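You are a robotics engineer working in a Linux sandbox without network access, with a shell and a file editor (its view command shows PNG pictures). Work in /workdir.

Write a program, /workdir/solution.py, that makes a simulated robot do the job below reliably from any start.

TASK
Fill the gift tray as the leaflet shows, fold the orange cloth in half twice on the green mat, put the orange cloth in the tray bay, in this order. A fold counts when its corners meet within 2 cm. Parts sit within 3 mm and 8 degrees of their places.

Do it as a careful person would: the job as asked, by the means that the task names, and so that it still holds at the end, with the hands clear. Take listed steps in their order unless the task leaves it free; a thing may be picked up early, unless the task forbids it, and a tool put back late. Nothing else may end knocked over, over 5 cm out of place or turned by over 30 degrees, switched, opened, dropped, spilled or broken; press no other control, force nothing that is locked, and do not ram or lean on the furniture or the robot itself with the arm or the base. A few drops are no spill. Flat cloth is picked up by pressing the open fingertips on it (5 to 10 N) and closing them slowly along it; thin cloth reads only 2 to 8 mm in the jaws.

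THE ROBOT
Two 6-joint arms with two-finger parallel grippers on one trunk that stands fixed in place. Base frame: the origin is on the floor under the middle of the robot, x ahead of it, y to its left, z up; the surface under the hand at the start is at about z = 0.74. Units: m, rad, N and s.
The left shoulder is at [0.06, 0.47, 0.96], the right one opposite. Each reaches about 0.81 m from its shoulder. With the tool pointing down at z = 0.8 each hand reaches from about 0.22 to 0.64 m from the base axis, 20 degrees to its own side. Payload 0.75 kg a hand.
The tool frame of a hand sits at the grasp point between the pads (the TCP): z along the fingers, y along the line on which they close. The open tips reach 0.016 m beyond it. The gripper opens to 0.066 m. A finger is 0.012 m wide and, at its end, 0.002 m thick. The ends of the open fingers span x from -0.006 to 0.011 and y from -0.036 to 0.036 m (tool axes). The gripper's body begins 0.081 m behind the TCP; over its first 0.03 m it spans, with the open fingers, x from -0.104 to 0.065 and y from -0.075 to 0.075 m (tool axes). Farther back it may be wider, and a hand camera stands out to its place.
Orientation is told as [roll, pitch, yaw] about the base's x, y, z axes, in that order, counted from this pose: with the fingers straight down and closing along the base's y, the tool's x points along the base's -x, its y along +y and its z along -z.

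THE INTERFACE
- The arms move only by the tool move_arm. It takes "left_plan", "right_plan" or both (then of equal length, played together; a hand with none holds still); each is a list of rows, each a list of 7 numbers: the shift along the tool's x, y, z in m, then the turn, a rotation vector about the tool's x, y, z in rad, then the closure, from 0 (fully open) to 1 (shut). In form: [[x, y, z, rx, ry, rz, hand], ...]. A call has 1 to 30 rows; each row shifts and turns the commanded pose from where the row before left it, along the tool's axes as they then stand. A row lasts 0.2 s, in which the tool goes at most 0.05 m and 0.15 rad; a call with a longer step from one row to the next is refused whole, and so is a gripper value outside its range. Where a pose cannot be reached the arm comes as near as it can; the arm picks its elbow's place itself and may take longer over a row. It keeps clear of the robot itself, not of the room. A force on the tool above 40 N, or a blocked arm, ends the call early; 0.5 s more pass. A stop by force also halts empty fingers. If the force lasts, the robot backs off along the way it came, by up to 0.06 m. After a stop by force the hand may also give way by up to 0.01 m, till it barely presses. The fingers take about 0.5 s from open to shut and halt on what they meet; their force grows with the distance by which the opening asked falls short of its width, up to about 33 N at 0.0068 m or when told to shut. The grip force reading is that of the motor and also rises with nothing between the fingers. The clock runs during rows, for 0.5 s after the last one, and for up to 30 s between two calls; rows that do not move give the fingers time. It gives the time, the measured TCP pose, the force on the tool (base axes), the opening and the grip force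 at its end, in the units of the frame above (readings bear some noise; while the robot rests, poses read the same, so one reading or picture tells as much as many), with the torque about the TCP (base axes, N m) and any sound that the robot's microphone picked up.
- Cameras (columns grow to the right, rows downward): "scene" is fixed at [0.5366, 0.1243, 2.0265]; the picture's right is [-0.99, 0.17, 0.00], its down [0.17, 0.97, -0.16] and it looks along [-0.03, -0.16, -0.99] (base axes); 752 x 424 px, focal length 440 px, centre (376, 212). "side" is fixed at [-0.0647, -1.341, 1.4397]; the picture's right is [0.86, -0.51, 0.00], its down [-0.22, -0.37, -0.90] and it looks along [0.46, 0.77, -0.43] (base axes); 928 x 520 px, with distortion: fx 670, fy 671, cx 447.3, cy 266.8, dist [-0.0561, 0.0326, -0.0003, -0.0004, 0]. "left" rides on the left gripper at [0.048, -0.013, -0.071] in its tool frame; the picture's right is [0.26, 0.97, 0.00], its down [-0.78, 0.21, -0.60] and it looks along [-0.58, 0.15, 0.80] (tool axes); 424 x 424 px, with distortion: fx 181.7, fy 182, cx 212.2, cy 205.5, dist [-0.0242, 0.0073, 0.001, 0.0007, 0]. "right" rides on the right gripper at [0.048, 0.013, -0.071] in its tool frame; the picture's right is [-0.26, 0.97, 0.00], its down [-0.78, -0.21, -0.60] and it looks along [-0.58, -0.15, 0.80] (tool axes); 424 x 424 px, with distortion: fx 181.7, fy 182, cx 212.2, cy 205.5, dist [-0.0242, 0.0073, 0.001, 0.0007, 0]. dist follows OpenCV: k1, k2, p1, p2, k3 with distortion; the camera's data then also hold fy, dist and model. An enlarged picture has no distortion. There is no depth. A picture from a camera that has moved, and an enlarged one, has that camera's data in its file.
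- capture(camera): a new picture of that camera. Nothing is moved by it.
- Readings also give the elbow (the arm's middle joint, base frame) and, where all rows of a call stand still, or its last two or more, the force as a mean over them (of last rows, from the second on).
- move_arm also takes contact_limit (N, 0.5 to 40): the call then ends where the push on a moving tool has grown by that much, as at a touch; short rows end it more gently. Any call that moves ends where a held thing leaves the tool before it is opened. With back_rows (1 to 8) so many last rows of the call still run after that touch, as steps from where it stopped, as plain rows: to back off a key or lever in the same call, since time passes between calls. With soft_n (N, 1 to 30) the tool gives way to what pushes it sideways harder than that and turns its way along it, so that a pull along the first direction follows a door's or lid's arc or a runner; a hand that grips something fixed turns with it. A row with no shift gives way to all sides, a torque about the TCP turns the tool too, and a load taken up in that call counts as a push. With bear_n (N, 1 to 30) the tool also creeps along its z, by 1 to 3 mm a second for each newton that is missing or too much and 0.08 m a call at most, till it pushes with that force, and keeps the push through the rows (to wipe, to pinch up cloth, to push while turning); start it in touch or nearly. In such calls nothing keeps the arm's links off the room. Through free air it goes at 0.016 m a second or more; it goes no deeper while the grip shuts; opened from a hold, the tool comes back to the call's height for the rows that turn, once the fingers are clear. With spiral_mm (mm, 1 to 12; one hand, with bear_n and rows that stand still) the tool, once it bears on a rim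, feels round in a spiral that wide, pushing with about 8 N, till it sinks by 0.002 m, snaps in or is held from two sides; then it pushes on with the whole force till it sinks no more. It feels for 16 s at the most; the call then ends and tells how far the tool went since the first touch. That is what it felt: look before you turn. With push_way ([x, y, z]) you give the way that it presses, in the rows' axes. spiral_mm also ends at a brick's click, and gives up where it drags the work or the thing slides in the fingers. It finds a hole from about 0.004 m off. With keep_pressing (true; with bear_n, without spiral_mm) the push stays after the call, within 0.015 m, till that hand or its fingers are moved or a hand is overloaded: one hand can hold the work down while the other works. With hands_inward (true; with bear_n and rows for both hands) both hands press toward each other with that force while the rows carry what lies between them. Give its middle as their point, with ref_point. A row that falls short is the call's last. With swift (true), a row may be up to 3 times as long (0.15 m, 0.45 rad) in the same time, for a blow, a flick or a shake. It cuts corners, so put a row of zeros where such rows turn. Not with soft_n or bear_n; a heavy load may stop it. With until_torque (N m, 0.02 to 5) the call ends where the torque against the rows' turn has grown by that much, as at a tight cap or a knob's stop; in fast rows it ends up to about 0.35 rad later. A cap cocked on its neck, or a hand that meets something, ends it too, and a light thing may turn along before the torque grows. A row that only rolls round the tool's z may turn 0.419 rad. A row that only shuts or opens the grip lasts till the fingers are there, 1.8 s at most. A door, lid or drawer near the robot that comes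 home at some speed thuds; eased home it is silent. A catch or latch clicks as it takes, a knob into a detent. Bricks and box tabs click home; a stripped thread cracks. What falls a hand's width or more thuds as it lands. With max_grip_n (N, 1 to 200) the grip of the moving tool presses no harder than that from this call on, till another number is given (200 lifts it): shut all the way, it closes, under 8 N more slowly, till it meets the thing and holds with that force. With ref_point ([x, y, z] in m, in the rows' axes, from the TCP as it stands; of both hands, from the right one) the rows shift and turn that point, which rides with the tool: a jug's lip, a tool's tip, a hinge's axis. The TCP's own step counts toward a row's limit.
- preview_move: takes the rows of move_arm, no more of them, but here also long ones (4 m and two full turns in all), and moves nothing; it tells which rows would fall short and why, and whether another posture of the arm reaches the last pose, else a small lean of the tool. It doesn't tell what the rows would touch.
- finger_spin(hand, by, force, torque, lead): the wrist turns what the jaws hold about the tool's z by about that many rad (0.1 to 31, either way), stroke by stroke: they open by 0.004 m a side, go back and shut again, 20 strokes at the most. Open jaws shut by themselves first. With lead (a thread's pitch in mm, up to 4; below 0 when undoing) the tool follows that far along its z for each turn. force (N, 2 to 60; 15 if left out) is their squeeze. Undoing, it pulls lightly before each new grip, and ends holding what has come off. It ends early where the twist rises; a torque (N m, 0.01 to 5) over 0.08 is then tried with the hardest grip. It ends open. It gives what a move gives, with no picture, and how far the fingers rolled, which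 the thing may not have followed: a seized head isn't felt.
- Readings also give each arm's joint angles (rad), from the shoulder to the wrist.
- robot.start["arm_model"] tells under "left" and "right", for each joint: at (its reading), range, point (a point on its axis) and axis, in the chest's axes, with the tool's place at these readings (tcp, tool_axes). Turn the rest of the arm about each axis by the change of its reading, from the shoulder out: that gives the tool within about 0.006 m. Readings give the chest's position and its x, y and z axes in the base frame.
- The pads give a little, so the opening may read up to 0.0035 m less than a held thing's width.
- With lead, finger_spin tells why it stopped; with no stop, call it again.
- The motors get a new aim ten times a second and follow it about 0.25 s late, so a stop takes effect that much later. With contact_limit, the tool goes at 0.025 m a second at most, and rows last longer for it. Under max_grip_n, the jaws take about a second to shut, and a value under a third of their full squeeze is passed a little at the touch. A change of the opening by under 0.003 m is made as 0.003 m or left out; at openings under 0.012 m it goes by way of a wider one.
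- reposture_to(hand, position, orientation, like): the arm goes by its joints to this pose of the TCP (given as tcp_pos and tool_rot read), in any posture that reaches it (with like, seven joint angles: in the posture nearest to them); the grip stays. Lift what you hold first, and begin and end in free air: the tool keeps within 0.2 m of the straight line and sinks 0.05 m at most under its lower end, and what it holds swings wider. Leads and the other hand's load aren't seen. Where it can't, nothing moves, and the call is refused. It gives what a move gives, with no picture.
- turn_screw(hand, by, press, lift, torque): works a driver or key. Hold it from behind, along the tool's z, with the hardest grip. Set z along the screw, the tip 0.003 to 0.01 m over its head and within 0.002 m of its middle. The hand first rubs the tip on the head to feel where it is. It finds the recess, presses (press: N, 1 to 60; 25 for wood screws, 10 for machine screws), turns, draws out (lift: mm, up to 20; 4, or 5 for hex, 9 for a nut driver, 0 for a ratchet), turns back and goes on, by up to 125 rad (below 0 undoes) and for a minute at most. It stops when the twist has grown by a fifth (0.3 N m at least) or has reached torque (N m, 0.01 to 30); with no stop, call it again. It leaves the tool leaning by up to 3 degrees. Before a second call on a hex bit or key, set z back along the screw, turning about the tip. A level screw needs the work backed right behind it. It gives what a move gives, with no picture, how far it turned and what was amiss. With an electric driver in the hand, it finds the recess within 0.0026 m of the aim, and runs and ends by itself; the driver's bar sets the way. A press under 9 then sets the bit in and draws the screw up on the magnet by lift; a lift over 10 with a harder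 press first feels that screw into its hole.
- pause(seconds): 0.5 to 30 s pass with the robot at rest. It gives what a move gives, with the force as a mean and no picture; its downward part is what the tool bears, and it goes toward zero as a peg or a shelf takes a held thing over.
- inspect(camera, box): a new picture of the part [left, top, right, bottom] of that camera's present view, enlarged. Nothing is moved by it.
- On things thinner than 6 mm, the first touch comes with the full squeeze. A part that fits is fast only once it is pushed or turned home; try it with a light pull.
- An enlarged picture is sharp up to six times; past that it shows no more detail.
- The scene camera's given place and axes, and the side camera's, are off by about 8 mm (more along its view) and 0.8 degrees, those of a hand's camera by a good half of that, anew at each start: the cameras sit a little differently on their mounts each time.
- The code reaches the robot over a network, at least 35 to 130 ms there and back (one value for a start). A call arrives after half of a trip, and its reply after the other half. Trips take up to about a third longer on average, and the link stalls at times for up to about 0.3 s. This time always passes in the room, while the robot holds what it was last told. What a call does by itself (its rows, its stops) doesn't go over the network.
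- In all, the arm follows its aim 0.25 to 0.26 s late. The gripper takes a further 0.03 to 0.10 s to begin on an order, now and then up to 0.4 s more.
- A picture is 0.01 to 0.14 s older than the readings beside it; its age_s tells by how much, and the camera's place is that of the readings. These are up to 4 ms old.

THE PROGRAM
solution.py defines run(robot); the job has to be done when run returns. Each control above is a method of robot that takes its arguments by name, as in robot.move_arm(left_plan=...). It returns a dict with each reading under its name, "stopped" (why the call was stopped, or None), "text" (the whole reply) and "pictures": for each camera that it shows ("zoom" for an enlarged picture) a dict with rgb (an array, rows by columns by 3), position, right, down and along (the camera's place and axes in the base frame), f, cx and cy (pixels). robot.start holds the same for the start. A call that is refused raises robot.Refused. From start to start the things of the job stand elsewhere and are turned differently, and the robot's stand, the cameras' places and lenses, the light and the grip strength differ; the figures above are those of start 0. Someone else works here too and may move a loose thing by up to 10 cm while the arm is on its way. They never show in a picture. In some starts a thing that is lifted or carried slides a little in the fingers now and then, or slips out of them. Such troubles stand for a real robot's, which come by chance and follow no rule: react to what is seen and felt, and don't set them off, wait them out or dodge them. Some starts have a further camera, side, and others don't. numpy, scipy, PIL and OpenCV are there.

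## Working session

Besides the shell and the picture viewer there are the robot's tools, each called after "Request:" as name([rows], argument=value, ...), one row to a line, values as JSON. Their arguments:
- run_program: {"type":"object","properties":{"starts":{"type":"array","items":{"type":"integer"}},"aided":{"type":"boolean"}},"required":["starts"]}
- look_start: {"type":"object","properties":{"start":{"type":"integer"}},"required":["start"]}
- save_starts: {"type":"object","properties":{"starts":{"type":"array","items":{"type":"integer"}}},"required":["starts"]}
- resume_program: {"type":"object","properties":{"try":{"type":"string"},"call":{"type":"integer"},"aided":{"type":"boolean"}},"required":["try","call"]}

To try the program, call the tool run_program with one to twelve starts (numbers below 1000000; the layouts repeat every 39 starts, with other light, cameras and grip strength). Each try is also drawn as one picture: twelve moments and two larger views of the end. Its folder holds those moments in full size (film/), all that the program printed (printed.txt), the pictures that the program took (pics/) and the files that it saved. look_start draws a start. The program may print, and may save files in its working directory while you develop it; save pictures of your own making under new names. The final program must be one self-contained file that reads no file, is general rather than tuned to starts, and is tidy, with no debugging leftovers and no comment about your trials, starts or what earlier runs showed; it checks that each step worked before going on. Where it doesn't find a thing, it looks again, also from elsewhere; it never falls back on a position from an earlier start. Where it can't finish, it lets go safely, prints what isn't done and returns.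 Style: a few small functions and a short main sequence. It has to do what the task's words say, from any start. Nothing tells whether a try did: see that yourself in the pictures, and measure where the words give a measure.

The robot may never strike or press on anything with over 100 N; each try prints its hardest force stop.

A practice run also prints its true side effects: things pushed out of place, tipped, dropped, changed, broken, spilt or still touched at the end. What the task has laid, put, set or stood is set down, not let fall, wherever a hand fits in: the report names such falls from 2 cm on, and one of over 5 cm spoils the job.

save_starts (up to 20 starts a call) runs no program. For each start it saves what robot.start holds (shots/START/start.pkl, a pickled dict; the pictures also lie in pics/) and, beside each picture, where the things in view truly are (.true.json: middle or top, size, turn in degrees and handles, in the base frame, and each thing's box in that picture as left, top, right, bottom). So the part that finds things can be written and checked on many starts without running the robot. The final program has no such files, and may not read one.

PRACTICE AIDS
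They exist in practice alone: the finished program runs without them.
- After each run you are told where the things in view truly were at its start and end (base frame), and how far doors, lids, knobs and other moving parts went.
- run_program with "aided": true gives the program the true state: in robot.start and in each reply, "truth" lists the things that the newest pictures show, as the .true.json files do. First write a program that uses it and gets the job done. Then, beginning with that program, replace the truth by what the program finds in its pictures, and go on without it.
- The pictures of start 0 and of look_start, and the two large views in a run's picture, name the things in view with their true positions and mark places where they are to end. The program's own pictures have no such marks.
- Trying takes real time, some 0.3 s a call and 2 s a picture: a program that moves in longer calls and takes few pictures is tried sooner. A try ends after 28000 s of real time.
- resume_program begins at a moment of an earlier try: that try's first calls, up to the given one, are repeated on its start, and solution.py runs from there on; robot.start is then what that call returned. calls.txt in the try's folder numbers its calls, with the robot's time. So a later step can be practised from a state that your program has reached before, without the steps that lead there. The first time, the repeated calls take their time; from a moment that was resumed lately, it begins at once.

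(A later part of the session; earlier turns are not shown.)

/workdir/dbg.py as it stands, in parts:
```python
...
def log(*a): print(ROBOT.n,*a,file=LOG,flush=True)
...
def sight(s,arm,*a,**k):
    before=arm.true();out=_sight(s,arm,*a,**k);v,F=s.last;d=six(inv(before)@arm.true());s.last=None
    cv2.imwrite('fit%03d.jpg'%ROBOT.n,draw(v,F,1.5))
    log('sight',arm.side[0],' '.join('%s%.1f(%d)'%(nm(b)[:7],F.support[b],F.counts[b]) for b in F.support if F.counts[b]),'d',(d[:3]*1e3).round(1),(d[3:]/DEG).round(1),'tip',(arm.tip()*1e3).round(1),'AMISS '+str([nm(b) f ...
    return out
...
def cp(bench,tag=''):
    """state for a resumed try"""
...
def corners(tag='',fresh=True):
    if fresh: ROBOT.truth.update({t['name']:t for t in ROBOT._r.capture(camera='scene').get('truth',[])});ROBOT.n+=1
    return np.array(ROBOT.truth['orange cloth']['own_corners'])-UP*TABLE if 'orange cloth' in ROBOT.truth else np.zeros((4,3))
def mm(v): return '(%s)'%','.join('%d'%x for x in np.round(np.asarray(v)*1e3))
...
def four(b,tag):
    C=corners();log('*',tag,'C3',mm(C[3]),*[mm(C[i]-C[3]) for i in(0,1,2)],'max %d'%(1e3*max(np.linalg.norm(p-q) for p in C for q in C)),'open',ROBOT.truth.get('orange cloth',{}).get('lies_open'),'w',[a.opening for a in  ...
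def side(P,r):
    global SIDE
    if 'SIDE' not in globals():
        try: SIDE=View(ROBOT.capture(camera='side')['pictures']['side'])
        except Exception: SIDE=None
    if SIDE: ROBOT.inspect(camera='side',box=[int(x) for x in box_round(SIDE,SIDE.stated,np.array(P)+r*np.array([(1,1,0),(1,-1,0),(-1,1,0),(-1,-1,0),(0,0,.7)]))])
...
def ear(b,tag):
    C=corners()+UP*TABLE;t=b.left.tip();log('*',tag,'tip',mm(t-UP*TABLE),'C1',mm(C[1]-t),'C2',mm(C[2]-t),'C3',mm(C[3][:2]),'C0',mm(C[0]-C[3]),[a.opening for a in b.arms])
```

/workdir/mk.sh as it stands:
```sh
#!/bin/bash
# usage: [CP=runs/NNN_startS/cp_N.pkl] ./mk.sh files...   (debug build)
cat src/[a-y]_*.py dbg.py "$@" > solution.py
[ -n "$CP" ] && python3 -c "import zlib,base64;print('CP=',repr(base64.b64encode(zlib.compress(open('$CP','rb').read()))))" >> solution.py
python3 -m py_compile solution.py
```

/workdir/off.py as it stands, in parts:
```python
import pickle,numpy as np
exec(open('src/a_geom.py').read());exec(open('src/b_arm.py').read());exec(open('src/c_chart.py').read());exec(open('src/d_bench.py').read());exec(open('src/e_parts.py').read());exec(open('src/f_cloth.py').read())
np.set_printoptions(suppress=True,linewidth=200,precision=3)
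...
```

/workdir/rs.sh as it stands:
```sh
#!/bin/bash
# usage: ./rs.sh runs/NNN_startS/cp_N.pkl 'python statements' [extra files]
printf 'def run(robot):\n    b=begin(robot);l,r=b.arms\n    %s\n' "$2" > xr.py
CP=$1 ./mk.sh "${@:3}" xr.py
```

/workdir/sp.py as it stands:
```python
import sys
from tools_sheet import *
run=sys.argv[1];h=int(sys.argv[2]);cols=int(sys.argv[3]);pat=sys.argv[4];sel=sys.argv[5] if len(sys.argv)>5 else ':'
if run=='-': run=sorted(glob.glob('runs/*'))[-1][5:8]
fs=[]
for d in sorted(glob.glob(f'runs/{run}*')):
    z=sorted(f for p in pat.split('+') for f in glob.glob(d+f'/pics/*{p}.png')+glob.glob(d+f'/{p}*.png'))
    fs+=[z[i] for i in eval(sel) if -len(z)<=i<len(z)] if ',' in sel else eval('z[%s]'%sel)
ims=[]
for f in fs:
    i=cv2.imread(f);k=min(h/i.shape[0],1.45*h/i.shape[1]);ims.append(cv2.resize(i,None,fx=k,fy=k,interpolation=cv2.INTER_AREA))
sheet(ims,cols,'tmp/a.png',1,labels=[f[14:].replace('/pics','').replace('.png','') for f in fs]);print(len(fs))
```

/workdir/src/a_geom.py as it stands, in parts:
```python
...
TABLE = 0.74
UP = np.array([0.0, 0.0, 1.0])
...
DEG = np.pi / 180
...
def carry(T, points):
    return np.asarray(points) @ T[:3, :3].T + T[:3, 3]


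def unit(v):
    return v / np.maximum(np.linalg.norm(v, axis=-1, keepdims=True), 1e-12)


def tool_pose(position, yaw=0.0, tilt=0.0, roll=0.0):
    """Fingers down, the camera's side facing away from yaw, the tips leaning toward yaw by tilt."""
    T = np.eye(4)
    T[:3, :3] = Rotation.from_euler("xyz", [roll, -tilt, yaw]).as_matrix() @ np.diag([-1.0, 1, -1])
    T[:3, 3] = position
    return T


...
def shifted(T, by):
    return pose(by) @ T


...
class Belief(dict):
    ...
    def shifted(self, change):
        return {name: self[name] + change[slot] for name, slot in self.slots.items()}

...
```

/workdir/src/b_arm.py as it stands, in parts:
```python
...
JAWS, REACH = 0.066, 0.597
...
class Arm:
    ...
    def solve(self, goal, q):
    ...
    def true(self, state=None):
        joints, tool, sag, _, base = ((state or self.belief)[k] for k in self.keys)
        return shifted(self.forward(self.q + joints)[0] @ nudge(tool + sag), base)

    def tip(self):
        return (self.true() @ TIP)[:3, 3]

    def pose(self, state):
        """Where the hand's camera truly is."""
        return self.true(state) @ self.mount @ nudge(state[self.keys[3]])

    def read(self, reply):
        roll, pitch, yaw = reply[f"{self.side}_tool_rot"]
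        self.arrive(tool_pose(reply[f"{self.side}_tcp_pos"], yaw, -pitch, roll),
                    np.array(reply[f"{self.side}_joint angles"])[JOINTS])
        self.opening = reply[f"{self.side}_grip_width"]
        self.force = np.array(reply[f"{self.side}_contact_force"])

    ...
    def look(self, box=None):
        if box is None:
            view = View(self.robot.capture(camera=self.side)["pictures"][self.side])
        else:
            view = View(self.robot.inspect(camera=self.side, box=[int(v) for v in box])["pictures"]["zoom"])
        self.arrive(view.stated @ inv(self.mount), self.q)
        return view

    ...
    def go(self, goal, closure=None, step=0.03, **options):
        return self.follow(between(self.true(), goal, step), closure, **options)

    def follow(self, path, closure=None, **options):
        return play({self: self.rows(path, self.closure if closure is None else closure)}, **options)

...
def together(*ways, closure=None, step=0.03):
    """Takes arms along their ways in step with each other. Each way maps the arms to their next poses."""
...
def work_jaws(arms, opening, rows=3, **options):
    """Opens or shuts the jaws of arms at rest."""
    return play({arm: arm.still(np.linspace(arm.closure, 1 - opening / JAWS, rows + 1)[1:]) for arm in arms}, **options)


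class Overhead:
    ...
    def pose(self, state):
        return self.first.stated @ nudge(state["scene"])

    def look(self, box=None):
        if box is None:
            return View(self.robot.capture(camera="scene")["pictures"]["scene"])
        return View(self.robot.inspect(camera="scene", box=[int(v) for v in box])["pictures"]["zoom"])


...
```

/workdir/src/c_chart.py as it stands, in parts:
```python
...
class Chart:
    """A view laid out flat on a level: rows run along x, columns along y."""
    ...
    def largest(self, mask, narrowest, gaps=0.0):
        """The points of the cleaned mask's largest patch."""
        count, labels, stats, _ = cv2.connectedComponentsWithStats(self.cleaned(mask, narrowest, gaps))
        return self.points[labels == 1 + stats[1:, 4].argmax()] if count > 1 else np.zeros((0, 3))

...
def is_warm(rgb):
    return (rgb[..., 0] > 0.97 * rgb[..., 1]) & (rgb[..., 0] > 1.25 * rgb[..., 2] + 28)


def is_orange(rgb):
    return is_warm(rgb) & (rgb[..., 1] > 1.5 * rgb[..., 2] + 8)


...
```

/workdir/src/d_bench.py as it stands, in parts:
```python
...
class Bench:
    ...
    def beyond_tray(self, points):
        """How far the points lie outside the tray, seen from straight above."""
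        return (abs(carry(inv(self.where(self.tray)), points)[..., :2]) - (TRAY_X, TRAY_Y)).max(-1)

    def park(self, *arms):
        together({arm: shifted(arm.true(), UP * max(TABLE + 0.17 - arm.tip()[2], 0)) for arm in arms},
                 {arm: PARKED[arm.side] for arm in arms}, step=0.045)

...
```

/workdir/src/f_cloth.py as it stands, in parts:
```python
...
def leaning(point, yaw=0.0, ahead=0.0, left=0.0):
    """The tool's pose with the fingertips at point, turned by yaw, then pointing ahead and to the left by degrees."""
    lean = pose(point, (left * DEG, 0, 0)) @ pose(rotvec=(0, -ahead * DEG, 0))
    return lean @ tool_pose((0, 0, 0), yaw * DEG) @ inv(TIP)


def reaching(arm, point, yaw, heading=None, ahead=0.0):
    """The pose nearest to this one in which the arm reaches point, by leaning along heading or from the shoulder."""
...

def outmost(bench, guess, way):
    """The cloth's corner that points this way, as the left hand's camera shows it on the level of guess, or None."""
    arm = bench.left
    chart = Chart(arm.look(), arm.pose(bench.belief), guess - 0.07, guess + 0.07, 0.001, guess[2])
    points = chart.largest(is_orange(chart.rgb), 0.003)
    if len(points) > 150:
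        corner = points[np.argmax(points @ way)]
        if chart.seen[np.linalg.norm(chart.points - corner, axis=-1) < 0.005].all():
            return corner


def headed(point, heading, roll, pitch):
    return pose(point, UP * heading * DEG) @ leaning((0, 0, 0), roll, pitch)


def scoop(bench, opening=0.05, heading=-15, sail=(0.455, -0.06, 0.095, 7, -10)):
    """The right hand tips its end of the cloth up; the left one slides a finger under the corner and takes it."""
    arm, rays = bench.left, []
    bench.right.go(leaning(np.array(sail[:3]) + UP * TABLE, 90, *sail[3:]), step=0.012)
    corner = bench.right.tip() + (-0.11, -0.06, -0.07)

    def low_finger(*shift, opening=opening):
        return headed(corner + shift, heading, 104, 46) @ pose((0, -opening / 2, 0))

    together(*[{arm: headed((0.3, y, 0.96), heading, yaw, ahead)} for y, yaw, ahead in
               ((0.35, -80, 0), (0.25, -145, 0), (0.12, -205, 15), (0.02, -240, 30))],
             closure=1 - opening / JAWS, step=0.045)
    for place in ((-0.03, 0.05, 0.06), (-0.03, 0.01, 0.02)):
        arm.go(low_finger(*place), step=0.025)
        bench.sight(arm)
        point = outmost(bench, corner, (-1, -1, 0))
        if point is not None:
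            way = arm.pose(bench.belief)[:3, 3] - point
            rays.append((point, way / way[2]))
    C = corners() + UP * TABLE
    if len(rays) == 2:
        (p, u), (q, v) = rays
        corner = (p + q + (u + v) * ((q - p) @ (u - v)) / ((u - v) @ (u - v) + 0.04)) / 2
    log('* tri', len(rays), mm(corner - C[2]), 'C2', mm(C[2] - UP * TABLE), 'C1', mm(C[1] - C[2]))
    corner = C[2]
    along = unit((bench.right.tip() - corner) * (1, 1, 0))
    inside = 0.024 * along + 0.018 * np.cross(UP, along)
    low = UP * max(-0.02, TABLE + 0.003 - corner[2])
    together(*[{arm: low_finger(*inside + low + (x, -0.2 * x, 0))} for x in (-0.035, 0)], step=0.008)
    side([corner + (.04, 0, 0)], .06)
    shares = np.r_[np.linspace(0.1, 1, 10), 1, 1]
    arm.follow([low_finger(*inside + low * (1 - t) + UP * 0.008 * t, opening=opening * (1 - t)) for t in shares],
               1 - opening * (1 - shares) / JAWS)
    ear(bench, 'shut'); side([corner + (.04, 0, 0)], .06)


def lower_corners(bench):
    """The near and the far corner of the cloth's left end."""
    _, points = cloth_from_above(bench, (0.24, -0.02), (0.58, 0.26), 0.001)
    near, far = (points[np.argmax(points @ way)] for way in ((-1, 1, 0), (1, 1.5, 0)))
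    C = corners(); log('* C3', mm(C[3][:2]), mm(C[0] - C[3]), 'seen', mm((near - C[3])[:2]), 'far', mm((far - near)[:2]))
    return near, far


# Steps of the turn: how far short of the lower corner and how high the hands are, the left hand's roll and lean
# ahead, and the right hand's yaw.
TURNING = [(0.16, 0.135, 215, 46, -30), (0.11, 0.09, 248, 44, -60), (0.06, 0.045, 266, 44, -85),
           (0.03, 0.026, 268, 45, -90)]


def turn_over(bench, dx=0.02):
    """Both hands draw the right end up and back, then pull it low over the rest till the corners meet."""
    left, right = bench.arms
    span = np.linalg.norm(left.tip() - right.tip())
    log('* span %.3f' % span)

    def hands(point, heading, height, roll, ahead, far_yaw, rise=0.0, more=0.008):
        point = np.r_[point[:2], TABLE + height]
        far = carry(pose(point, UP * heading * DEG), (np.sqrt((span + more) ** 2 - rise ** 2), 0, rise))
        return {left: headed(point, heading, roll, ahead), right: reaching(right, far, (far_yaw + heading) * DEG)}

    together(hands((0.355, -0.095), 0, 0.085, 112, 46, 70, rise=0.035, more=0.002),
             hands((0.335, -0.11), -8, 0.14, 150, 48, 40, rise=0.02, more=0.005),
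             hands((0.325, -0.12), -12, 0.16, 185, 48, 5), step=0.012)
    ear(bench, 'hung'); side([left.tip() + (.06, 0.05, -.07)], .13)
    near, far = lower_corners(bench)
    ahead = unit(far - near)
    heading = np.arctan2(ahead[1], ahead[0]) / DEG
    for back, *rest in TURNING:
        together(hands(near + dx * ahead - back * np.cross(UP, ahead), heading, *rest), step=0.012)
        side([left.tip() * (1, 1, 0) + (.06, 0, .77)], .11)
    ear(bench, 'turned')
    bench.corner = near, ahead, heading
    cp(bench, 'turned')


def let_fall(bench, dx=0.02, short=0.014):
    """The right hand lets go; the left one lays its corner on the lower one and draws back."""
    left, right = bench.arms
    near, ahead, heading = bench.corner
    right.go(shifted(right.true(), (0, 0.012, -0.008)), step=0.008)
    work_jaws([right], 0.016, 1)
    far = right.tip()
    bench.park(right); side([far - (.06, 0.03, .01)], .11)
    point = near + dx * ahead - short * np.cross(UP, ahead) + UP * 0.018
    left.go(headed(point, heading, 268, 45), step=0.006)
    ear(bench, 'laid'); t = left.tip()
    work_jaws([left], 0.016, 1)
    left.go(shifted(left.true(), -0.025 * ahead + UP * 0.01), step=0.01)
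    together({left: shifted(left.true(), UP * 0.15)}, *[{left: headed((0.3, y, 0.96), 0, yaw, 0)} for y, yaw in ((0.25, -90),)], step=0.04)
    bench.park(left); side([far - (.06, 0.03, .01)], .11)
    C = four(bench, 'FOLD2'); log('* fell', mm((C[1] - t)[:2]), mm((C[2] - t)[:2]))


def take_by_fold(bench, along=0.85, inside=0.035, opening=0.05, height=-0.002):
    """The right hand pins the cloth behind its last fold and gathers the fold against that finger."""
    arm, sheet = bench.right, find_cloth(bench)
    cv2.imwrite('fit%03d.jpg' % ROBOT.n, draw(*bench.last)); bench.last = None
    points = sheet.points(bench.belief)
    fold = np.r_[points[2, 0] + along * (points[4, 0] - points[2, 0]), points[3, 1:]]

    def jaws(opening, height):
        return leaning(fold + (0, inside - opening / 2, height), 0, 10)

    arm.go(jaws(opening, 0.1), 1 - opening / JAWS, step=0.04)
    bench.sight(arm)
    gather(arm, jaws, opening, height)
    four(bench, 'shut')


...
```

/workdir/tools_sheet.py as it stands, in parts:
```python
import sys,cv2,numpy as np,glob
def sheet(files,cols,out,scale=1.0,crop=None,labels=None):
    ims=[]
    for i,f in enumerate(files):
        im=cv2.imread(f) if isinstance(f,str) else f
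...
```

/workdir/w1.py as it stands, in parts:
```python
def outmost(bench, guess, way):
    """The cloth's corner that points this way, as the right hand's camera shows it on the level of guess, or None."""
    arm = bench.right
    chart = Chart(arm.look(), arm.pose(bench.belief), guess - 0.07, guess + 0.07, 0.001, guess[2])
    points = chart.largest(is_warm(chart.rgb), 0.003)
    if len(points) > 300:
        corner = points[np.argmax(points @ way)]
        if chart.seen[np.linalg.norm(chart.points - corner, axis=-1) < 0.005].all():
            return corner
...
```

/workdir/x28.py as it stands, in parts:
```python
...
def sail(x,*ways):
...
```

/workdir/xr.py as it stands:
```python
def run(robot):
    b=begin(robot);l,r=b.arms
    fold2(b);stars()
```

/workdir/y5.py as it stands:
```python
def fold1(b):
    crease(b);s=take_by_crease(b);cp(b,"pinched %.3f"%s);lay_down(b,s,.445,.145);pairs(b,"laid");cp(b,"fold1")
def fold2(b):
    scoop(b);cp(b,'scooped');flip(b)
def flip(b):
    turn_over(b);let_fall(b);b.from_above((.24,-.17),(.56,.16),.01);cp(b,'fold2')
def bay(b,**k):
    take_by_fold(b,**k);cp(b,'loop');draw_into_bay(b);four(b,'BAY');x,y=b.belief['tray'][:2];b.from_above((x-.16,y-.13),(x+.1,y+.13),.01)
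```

View /workdir/tmp/a.png

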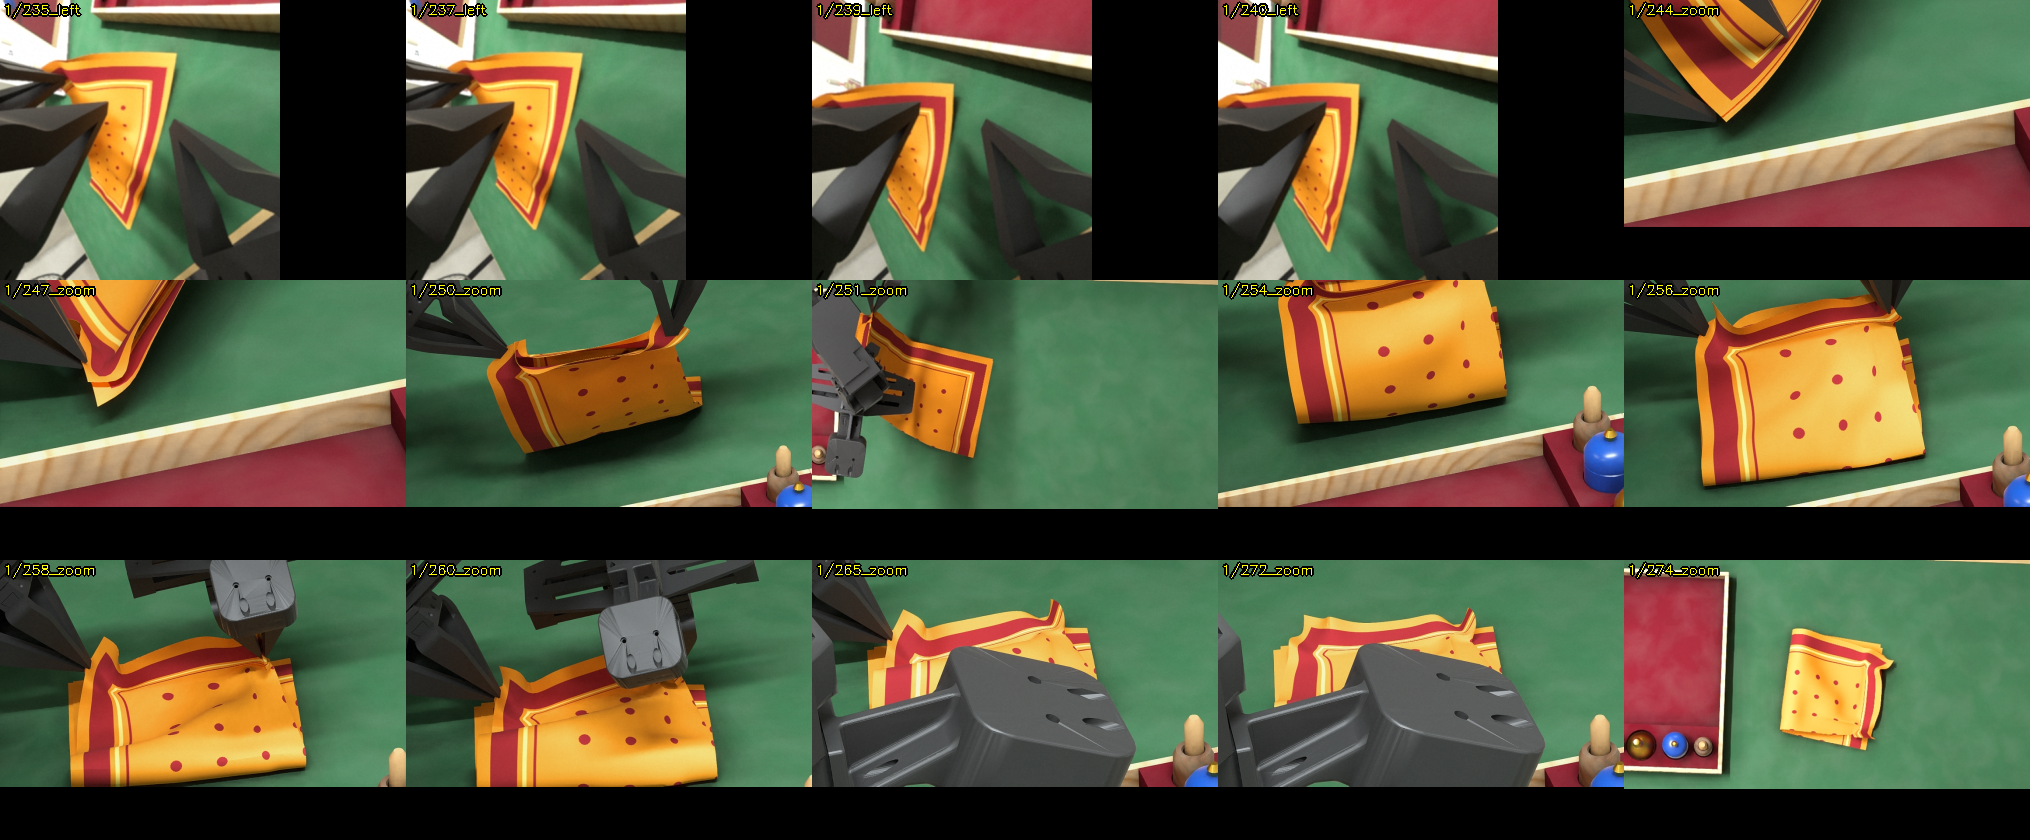

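```bash
cd /workdir; python3 - <<'E'
s=open('src/f_cloth.py').read()
s=s.replace("    corner = C[2]\n","")
s=s.replace("""    span = np.linalg.norm(left.tip() - right.tip())
    log('* span %.3f' % span)
""","""    log('* span %.3f' % np.linalg.norm(left.tip() - right.tip()))
""").replace('def turn_over(bench, dx=0.02):','def turn_over(bench, dx=0.02, span=0.132):')
s=s.replace('rise=0.0, more=0.008):','rise=0.0, more=0.0):').replace('rise=0.035, more=0.002','rise=0.035, more=-0.01').replace('rise=0.02, more=0.005','rise=0.02, more=-0.004')
s=s.replace("""    for back, *rest in TURNING:
        together(""","""    for back, *rest in TURNING:
        if back < 0.1:
            seen = outmost(bench, near, (-1, 1, 0))
            C = corners(); log('* C3', mm(C[3][:2]), mm(C[0] - C[3]), 'seen', seen is not None and mm((seen - C[3])[:2]))
            near = near if seen is None else seen
        together(""")
s=s.replace('-0.025 * ahead + UP * 0.01','-0.035 * ahead + UP * 0.006')
open('src/f_cloth.py','w').write(s)
E
./rs.sh runs/120_start1/cp_195.pkl 'fold2(b);stars()' y5.py
```

```text
(no output)
```

Request:
resume_program(try="120_start1", call=195, aided=true)

```text
start 1: the program ran to its end; ended at 346 s after 47 calls; force stops 0; side effects: none; picture: runs/127_start1/film.png
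truly, at the start (base frame, m): incense stand middle [0.493, -0.096, 0.757], turned 58.0 degrees; blue powder jar middle [0.398, -0.11, 0.765], turned -89.0 degrees; brass bell middle [0.353, -0.034, 0.779], turned 152.0 degrees; green powder jar middle [0.579, -0.018, 0.765], turned -121.0 degrees; brass candlestick middle [0.477, -0.012, 0.763], turned -71.0 degrees; white candle middle [0.261, -0.127, 0.765], turned -165.0 degrees; stubby incense stick middle [0.26, -0.024, 0.758], turned -95.0 degrees; orange cloth middle [0.484, 0.206, 0.742], its own corners [[0.321, 0.377, 0.74], [0.307, 0.048, 0.74], [0.647, 0.033, 0.74], [0.661, 0.363, 0.74]], 100% lying open; green mat top [0.547, 0.02, 0.74], turned -90.0 degrees; tray bay top [0.365, -0.285, 0.745], turned -90.0 degrees; red-lined gift tray middle [0.396, -0.285, 0.752], turned -90.0 degrees
truly, at the end (base frame, m): incense stand middle [0.511, -0.191, 0.769], turned 57.0 degrees; blue powder jar middle [0.511, -0.232, 0.777], turned -80.0 degrees; brass bell middle [0.513, -0.283, 0.791], turned 151.0 degrees; green powder jar middle [0.511, -0.331, 0.777], turned 148.0 degrees; brass candlestick middle [0.512, -0.377, 0.775], turned -56.0 degrees; white candle middle [0.513, -0.377, 0.807], turned -166.0 degrees; stubby incense stick middle [0.512, -0.191, 0.792], turned -96.0 degrees; orange cloth middle [0.422, 0.0, 0.747], its own corners [[0.34, 0.08, 0.742], [0.384, 0.058, 0.741], [0.391, 0.061, 0.743], [0.337, 0.078, 0.74]], 22% lying open; green mat top [0.547, 0.02, 0.74], turned -90.0 degrees; tray bay top [0.365, -0.285, 0.745], turned -90.0 degrees; gold parcel middle [0.337, -0.675, 0.757], turned -85.0 degrees; wick packet middle [0.447, -0.675, 0.755], turned -93.0 degrees; teal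 box lid flap middle [0.412, -0.783, 0.741], turned to 0.0 degrees (shut 90.0, open 0.0); teal box left lid wing middle [0.276, -0.896, 0.741], turned to 0.0 degrees (shut 90.0, open 0.0); teal box lid middle [0.412, -0.899, 0.741], turned to 0.0 degrees (shut 90.0, open 0.0)
truly, parts that move: teal box lid flap turns from 90 (shut) to 0 (open) degrees: 0 at the start, 0 to 0 on the way, 0 at the end; teal box left lid wing turns from 90 (shut) to 0 (open) degrees: 0 at the start, 0 to 0 on the way, 0 at the end; teal box lid turns from 90 (shut) to 0 (open) degrees: 0 at the start, 0 to 0 on the way, 0 at the end
196 WRIST left 61 0.478 [  72.   18.   87.  -29.   61. -172.]
205 * tri 2 (13,3,-5) C2 (355,-129,24) C1 (-1,5,-1)
205 WRIST left 46 0.555 [  71.   61.   58.  -55.   46. -166.]
210 * shut tip (377,-96,24) C1 (-14,-30,6) C2 (-16,-35,2) C3 (316,198) C0 (4,4,1) [0.0017, 0.0017]
211 * span 0.110
213 * hung tip (326,-118,162) C1 (6,2,19) C2 (11,-10,16) C3 (345,94) C0 (2,1,0) [0.0017, 0.0017]
216 * C3 (344,91) (2,1,0) seen (11,3) far (156,-37)
222 * C3 (341,83) (2,0,0) seen (36,-29)
226 * C3 (340,82) (4,1,0) seen False
229 * turned tip (391,23,24) C1 (-5,23,-11) C2 (6,24,4) C3 (340,81) C0 (3,1,0) [0.0017, 0.0017]
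235 * laid tip (387,33,18) C1 (-5,23,-11) C2 (8,26,-3) C3 (336,78) C0 (4,2,1) [0.0017, 0.0157]
241 * FOLD2 C3 (337,78,0) (3,2,2) (47,-20,1) (54,-17,3) max 56 open 0.22 w [0.0157, 0.0157]
241 * fell (-3,25) (4,28)
```

```bash
cd /workdir; python3 sp.py - 260 5 zoom+left 4:
```

```text
13
```

View /workdir/tmp/a.png

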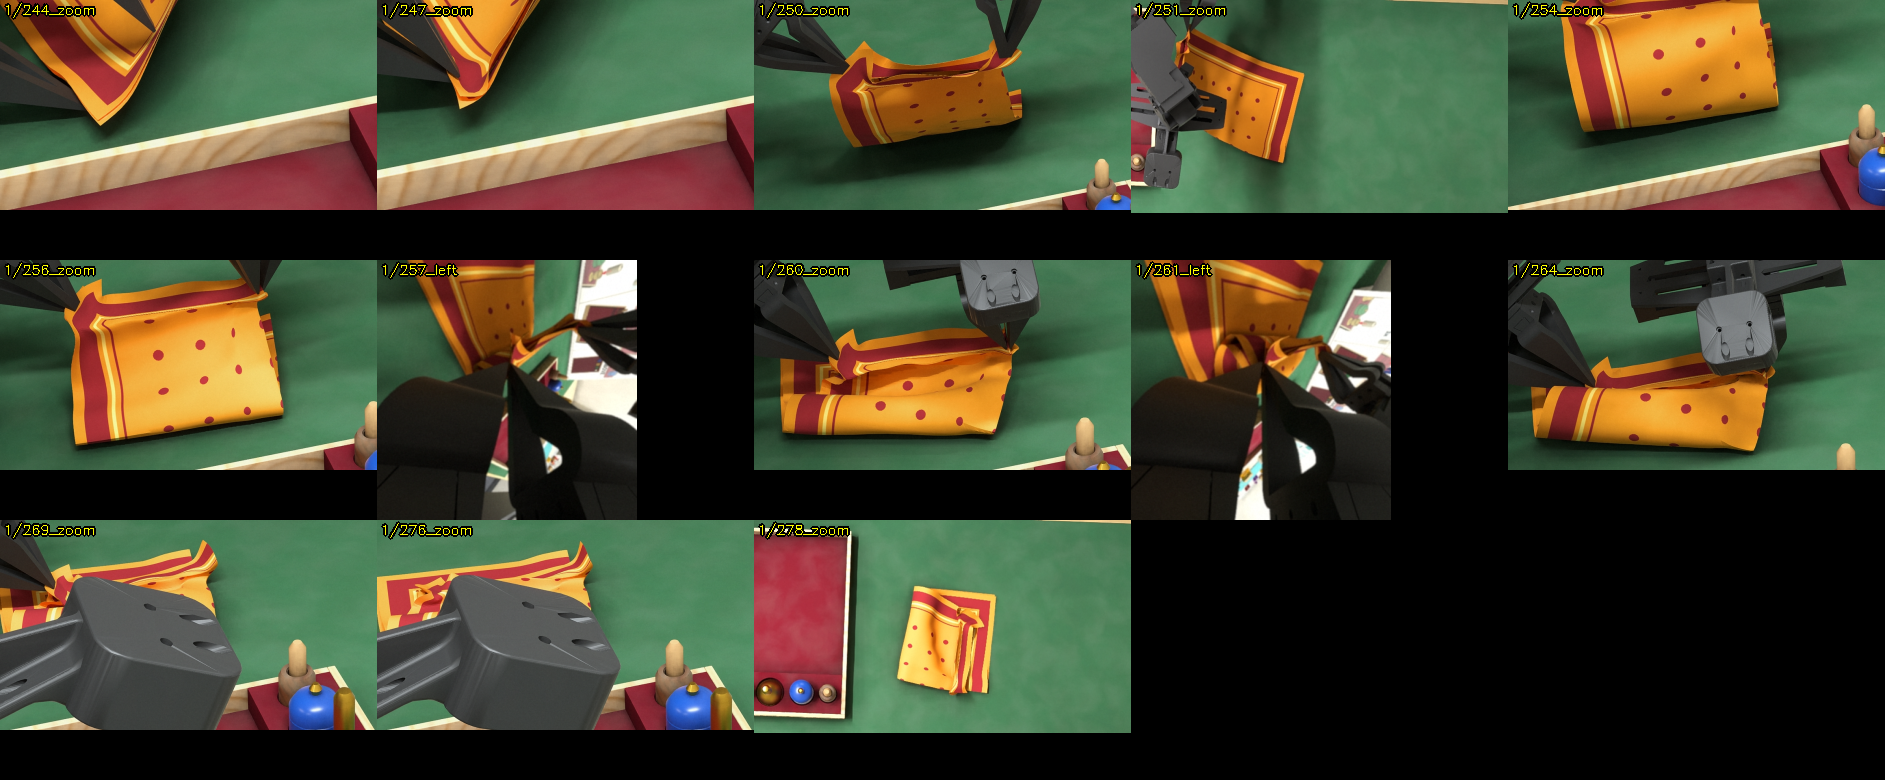

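```bash
cd /workdir; python3 - <<'E'
s=open('src/f_cloth.py').read()
s=s.replace('chart.largest(is_orange(chart.rgb), 0.003)','chart.largest(is_warm(chart.rgb), 0.003)')
s=s.replace("""    along = unit((bench.right.tip() - corner) * (1, 1, 0))
    inside = 0.024 * along + 0.018 * np.cross(UP, along)
""","""    inside = np.array(inside)
""").replace('heading=-15, sail=(0.455, -0.06, 0.095, 7, -10)):','heading=-10, sail=(0.455, -0.06, 0.09, 100, 7, -10), inside=(0.021, 0.02, 0)):').replace('UP * TABLE, 90, *sail[3:])','UP * TABLE, *sail[3:])').replace('(0.02, -240, 30)','(0.02, -235, 30)').replace('heading, 104, 46)','heading, 102, 46)')
a=s.index('# Steps of the turn');b=s.index('def take_by_fold(')
s=s[:a]+'''# Steps of the turn: how far short of the lower corner and how high the hands are, the left hand's roll and lean
# ahead, and the right hand's yaw.
TURNING = [(0.16, 0.135, 215, 46, -30), (0.11, 0.09, 248, 44, -60), (0.045, 0.04, 266, 44, -85),
           (0.028, 0.026, 268, 45, -90)]


def turn_over(bench, dx=0.018, span=0.125, twist=12):
    """Both hands draw the right end up and back, then pull it low over the rest till the corners meet."""
    left, right = bench.arms
    log('* span %.3f' % np.linalg.norm(left.tip() - right.tip()))

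    def hands(point, heading, height, roll, ahead, far_yaw, rise=0.0, more=0.0, twist=0):
        point = np.r_[point[:2], TABLE + height]
        far = carry(pose(point, UP * heading * DEG), (np.sqrt((span + more) ** 2 - rise ** 2), 0, rise))
        return {left: headed(point, heading + twist, roll, ahead), right: reaching(right, far, (far_yaw + heading) * DEG)}

    together(hands((0.355, -0.095), 0, 0.085, 112, 46, 70, rise=0.035, more=-0.01),
             hands((0.335, -0.11), -8, 0.14, 150, 48, 40, rise=0.02, more=-0.004),
             hands((0.325, -0.12), -12, 0.16, 185, 48, 5), step=0.012)
    ear(bench, 'hung'); side([left.tip() + (.06, 0.05, -.07)], .13)
    near, ahead, heading = np.array([0.35, 0.085, 0]), unit(np.array([1, -0.2, 0])), -12
    for i, (back, *rest) in enumerate(TURNING):
        if i == 2:
            near, far = lower_corners(bench)
            ahead = unit(far - near)
            heading = np.arctan2(ahead[1], ahead[0]) / DEG
        if i == 3:
            seen = outmost(bench, near, (-1, 1, 0))
            C = corners(); log('* C3', mm(C[3][:2]), mm(C[0] - C[3]), 'seen', seen is not None and mm((seen - C[3])[:2]))
            near = near if seen is None or np.linalg.norm(seen - near) > 0.015 else seen
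        together(hands(near + dx * ahead - back * np.cross(UP, ahead), heading, *rest, twist=twist * min(i, 2) / 2), step=0.012)
        side([left.tip() * (1, 1, 0) + (.06, 0, .77)], .11)
    ear(bench, 'turned')
    bench.corner = near, ahead, heading + twist
    cp(bench, 'turned')


def let_fall(bench, dx=0.018, short=0.018):
    """The right hand lets go; the left one lays its corner on the lower one and draws back."""
    left, right = bench.arms
    near, ahead, heading = bench.corner
    right.go(shifted(right.true(), (0, 0.008, -0.008)), step=0.008)
    work_jaws([right], 0.016, 1)
    far = right.tip()
    right.go(shifted(right.true(), UP * 0.12)); right.go(tool_pose((0.45, -0.4, 1.0))); side([far - (.06, 0.03, .01)], .11)
    point = near + dx * ahead - short * np.cross(UP, ahead) + UP * 0.018
    left.go(headed(point, heading, 268, 45), step=0.006)
    ear(bench, 'laid'); t = left.tip(); side([t - UP * 0.015], .04)
    work_jaws([left], 0.016, 1)
    left.go(shifted(left.true(), -0.035 * ahead + UP * 0.006), step=0.01)
    together({left: shifted(left.true(), UP * 0.15)}, *[{left: headed((0.3, y, 0.96), 0, yaw, 0)} for y, yaw in ((0.25, -90),)], step=0.04)
    side([far - (.06, 0.03, .01)], .11); bench.park(left, right)
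    C = four(bench, 'FOLD2'); log('* fell', mm((C[1] - t)[:2]), mm((C[2] - t)[:2]))


'''+s[b:]
open('src/f_cloth.py','w').write(s)
E
./rs.sh runs/120_start1/cp_195.pkl 'fold2(b);stars()' y5.py
```

```text
(no output)
```

Request:
resume_program(try="120_start1", call=195, aided=true)

```text
start 1: the program ran to its end; ended at 346 s after 47 calls; force stops 0; side effects: none; picture: runs/128_start1/film.png
truly, at the start (base frame, m): incense stand middle [0.493, -0.096, 0.757], turned 58.0 degrees; blue powder jar middle [0.398, -0.11, 0.765], turned -89.0 degrees; brass bell middle [0.353, -0.034, 0.779], turned 152.0 degrees; green powder jar middle [0.579, -0.018, 0.765], turned -121.0 degrees; brass candlestick middle [0.477, -0.012, 0.763], turned -71.0 degrees; white candle middle [0.261, -0.127, 0.765], turned -165.0 degrees; stubby incense stick middle [0.26, -0.024, 0.758], turned -95.0 degrees; orange cloth middle [0.484, 0.206, 0.742], its own corners [[0.321, 0.377, 0.74], [0.307, 0.048, 0.74], [0.647, 0.033, 0.74], [0.661, 0.363, 0.74]], 100% lying open; green mat top [0.547, 0.02, 0.74], turned -90.0 degrees; tray bay top [0.365, -0.285, 0.745], turned -90.0 degrees; red-lined gift tray middle [0.396, -0.285, 0.752], turned -90.0 degrees
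truly, at the end (base frame, m): incense stand middle [0.511, -0.191, 0.769], turned 57.0 degrees; blue powder jar middle [0.511, -0.232, 0.777], turned -80.0 degrees; brass bell middle [0.513, -0.283, 0.791], turned 151.0 degrees; green powder jar middle [0.511, -0.331, 0.777], turned 148.0 degrees; brass candlestick middle [0.512, -0.377, 0.775], turned -56.0 degrees; white candle middle [0.513, -0.377, 0.807], turned -166.0 degrees; stubby incense stick middle [0.512, -0.191, 0.792], turned -96.0 degrees; orange cloth middle [0.392, 0.018, 0.745], its own corners [[0.33, 0.089, 0.74], [0.319, 0.076, 0.743], [0.324, 0.093, 0.753], [0.327, 0.087, 0.74]], 21% lying open; green mat top [0.547, 0.02, 0.74], turned -90.0 degrees; tray bay top [0.365, -0.285, 0.745], turned -90.0 degrees; gold parcel middle [0.337, -0.675, 0.757], turned -85.0 degrees; wick packet middle [0.447, -0.675, 0.755], turned -93.0 degrees; teal box lid flap middle [0.412, -0.783, 0.741], turned to 0.0 degrees (shut 90.0, open 0.0); teal box left lid wing middle [0.276, -0.896, 0.741], turned to 0.0 degrees (shut 90.0, open 0.0); teal box lid middle [0.412, -0.899, 0.741], turned to 0.0 degrees (shut 90.0, open 0.0)
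truly, parts that move: teal box lid flap turns from 90 (shut) to 0 (open) degrees: 0 at the start, 0 to 0 on the way, 0 at the end; teal box left lid wing turns from 90 (shut) to 0 (open) degrees: 0 at the start, 0 to 0 on the way, 0 at the end; teal box lid turns from 90 (shut) to 0 (open) degrees: 0 at the start, 0 to 0 on the way, 0 at the end
205 * tri 2 (14,4,7) C2 (355,-127,22) C1 (-2,5,-1)
205 WRIST left 53 0.575 [  70.   65.   48.  -51.   53. -171.]
208 WRIST left 53 0.575 [  72.   63.   50.  -51.   54. -169.]
210 * shut tip (398,-97,34) C1 (-32,-26,6) C2 (-33,-31,1) C3 (313,196) C0 (3,3,1) [0.0017, 0.0017]
211 * span 0.090
213 * hung tip (328,-119,161) C1 (-12,1,22) C2 (-5,-8,25) C3 (335,97) C0 (2,0,1) [0.0017, 0.0017]
220 * C3 (331,83) (4,1,0) seen (10,-1) far (160,-22)
224 * C3 (332,83) (4,3,0) seen (15,-2)
227 * turned tip (360,51,26) C1 (-26,16,5) C2 (-16,27,12) C3 (332,83) C0 (5,4,1) [0.0017, 0.0017]
234 * laid tip (355,55,17) C1 (-27,17,5) C2 (-16,29,12) C3 (330,84) C0 (2,3,1) [0.0017, 0.0157]
241 * FOLD2 C3 (327,87,0) (3,2,0) (-8,-11,3) (-3,6,13) max 20 open 0.21 w [0.0157, 0.0157]
241 * fell (-36,21) (-31,38)
```

```bash
cd /workdir; python3 sp.py - 260 5 zoom+left 3:
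```

```text
14
```

View /workdir/tmp/a.png

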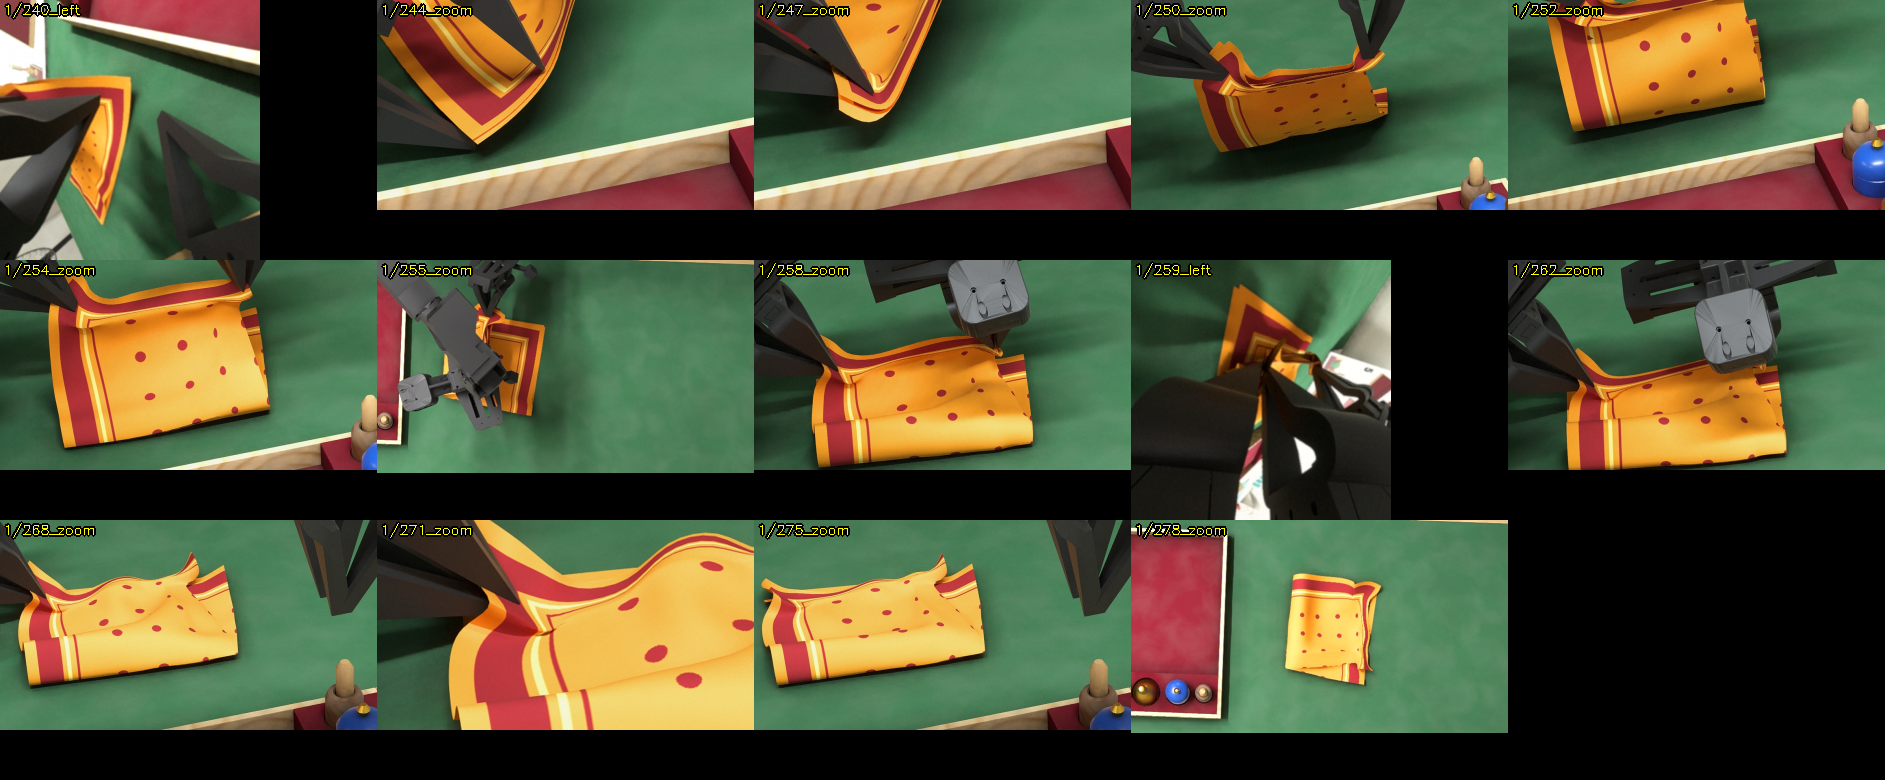

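```bash
cd /workdir; python3 - <<'E'
s=open('src/f_cloth.py').read()
a=s.index('def outmost(');b=s.index('def lower_corners(')
s=s[:a]+'''def outmost(bench, arm, guess, way):
    """The cloth's corner that points this way, as the hand's camera shows it on the level of guess, or None."""
    chart = Chart(arm.look(), arm.pose(bench.belief), guess - 0.07, guess + 0.07, 0.001, guess[2])
    points = chart.largest(is_warm(chart.rgb) & (bench.beyond_tray(chart.points) > 0.002), 0.003)
    if len(points) > 150:
        corner = points[np.argmax(points @ way)]
        if chart.seen[np.linalg.norm(chart.points - corner, axis=-1) < 0.005].all() and abs(corner - guess).max() < 0.06:
            return corner


def meeting(rays, guess):
    """The point nearest to the rays, each an eye and a point that it sees."""
    across = [np.eye(3) - np.outer(unit(point - eye), unit(point - eye)) for eye, point in rays]
    return np.linalg.solve(sum(across) + 0.01 * np.eye(3), sum(A @ p for A, (_, p) in zip(across, rays)) + 0.01 * guess)


def headed(point, heading, roll, pitch):
    return pose(point, UP * heading * DEG) @ leaning((0, 0, 0), roll, pitch)


def scoop(bench, opening=0.046, heading=-10, sail=(0.455, -0.06, 0.09, 100, 7, -10), inside=(0.017, 0.008, 0)):
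    """The right hand tips its end of the cloth up; the left one slides a finger under the corner and takes it."""
    left, right = bench.arms
    right.go(leaning(np.array(sail[:3]) + UP * TABLE, *sail[3:]), step=0.012)
    corner, rays = right.tip() + (-0.1, -0.065, -0.068), []

    def low_finger(*shift, opening=opening):
        return headed(corner + shift, heading, 102, 46) @ pose((0, -opening / 2, 0))

    together(*[{left: headed((0.3, y, 0.96), heading, yaw, ahead)} for y, yaw, ahead in
               ((0.35, -80, 0), (0.25, -145, 0), (0.12, -205, 15), (0.02, -235, 30))],
             closure=1 - opening / JAWS, step=0.045)
    for arm, place in ((right, None), (left, (-0.03, 0.05, 0.06)), (left, (-0.03, 0.01, 0.02))):
        if place:
            arm.go(low_finger(*place), step=0.025)
        bench.sight(arm)
        point = outmost(bench, arm, corner, (-1, -1, 0))
        if point is not None:
            rays.append((arm.pose(bench.belief)[:3, 3], point))
            corner = meeting(rays, corner)
    C = corners() + UP * TABLE
    log('* tri', len(rays), mm(corner - C[2]), mm(meeting(rays[-2:], corner) - C[2]), 'C2', mm(C[2] - UP * TABLE), 'C1', mm(C[1] - C[2]))
    inside = np.array(inside)
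    low = UP * max(-0.016, TABLE + 0.003 - corner[2])
    together(*[{left: low_finger(*inside + low + (x, 0, 0))} for x in (-0.035, 0)], step=0.008)
    side([corner + (.02, 0, 0)], .05)
    shares = np.r_[np.linspace(0.1, 1, 10), 1, 1]
    left.follow([low_finger(*inside + low * (1 - t) + UP * 0.008 * t, opening=opening * (1 - t)) for t in shares],
                1 - opening * (1 - shares) / JAWS)
    ear(bench, 'shut'); side([corner + (.02, 0, 0)], .05)


'''+s[b:]
s=s.replace('outmost(bench, near,','outmost(bench, left, near,').replace('span=0.125','span=0.135').replace('def let_fall(bench, dx=0.018, short=0.018)','def let_fall(bench, dx=0.018, short=0.01)').replace('(0.028, 0.026, 268, 45, -90)','(0.022, 0.026, 268, 45, -90)')
s=s.replace("""    far = right.tip()
    right.go(shifted(right.true(), UP * 0.12))""","""    far = right.tip(); side([far - (.06, 0.03, .01)], .11)
    right.go(shifted(right.true(), 0.03 * ahead - UP * 0.006), step=0.008)
    right.go(shifted(right.true(), UP * 0.12))""")
open('src/f_cloth.py','w').write(s)
E
./rs.sh runs/120_start1/cp_195.pkl 'fold2(b);stars()' y5.py
```

```text
(no output)
```

Request:
resume_program(try="120_start1", call=195, aided=true)

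```text
start 1: the program ran to its end; ended at 348 s after 51 calls; force stops 0; side effects: none; picture: runs/129_start1/film.png
truly, at the start (base frame, m): incense stand middle [0.493, -0.096, 0.757], turned 58.0 degrees; blue powder jar middle [0.398, -0.11, 0.765], turned -89.0 degrees; brass bell middle [0.353, -0.034, 0.779], turned 152.0 degrees; green powder jar middle [0.579, -0.018, 0.765], turned -121.0 degrees; brass candlestick middle [0.477, -0.012, 0.763], turned -71.0 degrees; white candle middle [0.261, -0.127, 0.765], turned -165.0 degrees; stubby incense stick middle [0.26, -0.024, 0.758], turned -95.0 degrees; orange cloth middle [0.484, 0.206, 0.742], its own corners [[0.321, 0.377, 0.74], [0.307, 0.048, 0.74], [0.647, 0.033, 0.74], [0.661, 0.363, 0.74]], 100% lying open; green mat top [0.547, 0.02, 0.74], turned -90.0 degrees; tray bay top [0.365, -0.285, 0.745], turned -90.0 degrees; red-lined gift tray middle [0.396, -0.285, 0.752], turned -90.0 degrees
truly, at the end (base frame, m): incense stand middle [0.511, -0.191, 0.769], turned 57.0 degrees; blue powder jar middle [0.511, -0.232, 0.777], turned -80.0 degrees; brass bell middle [0.513, -0.283, 0.791], turned 151.0 degrees; green powder jar middle [0.511, -0.331, 0.777], turned 148.0 degrees; brass candlestick middle [0.512, -0.377, 0.775], turned -56.0 degrees; white candle middle [0.513, -0.377, 0.807], turned -166.0 degrees; stubby incense stick middle [0.512, -0.191, 0.792], turned -96.0 degrees; orange cloth middle [0.412, 0.019, 0.748], its own corners [[0.339, 0.083, 0.741], [0.344, 0.078, 0.747], [0.349, 0.088, 0.761], [0.336, 0.081, 0.74]], 20% lying open; green mat top [0.547, 0.02, 0.74], turned -90.0 degrees; tray bay top [0.365, -0.285, 0.745], turned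 -90.0 degrees; gold parcel middle [0.337, -0.675, 0.757], turned -85.0 degrees; wick packet middle [0.447, -0.675, 0.755], turned -93.0 degrees; teal box lid flap middle [0.412, -0.783, 0.741], turned to 0.0 degrees (shut 90.0, open 0.0); teal box left lid wing middle [0.276, -0.896, 0.741], turned to 0.0 degrees (shut 90.0, open 0.0); teal box lid middle [0.412, -0.899, 0.741], turned to 0.0 degrees (shut 90.0, open 0.0)
truly, parts that move: teal box lid flap turns from 90 (shut) to 0 (open) degrees: 0 at the start, 0 to 0 on the way, 0 at the end; teal box left lid wing turns from 90 (shut) to 0 (open) degrees: 0 at the start, 0 to 0 on the way, 0 at the end; teal box lid turns from 90 (shut) to 0 (open) degrees: 0 at the start, 0 to 0 on the way, 0 at the end
203 WRIST left 55 0.568 [  76.   60.   52.  -51.   58. -168.]
207 * tri 3 (10,3,1) (14,4,-5) C2 (354,-127,21) C1 (-2,5,-1)
207 WRIST left 56 0.585 [  72.   68.   41.  -50.   56. -173.]
210 WRIST left 56 0.584 [  73.   67.   44.  -50.   57. -171.]
212 * shut tip (383,-115,28) C1 (-20,-7,7) C2 (-18,-13,6) C3 (311,199) C0 (3,4,1) [0.0017, 0.0017]
213 * span 0.114
215 * hung tip (327,-118,160) C1 (-15,2,9) C2 (-7,1,13) C3 (345,93) C0 (3,0,1) [0.0017, 0.0017]
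222 * C3 (343,81) (3,1,0) seen (11,1) far (158,-26)
226 * C3 (343,81) (4,1,0) seen (13,0)
229 * turned tip (372,57,24) C1 (-19,5,3) C2 (-17,16,1) C3 (343,81) C0 (3,2,1) [0.0017, 0.002]
238 * laid tip (365,65,15) C1 (-19,4,4) C2 (-17,14,2) C3 (336,81) C0 (3,3,2) [0.0017, 0.016]
245 * FOLD2 C3 (336,81,0) (3,2,1) (8,-3,7) (13,7,21) max 25 open 0.2 w [0.0157, 0.016]
245 * fell (-21,13) (-16,23)
```

```bash
cd /workdir; python3 sp.py - 260 5 zoom+right 1:
```

```text
14
```

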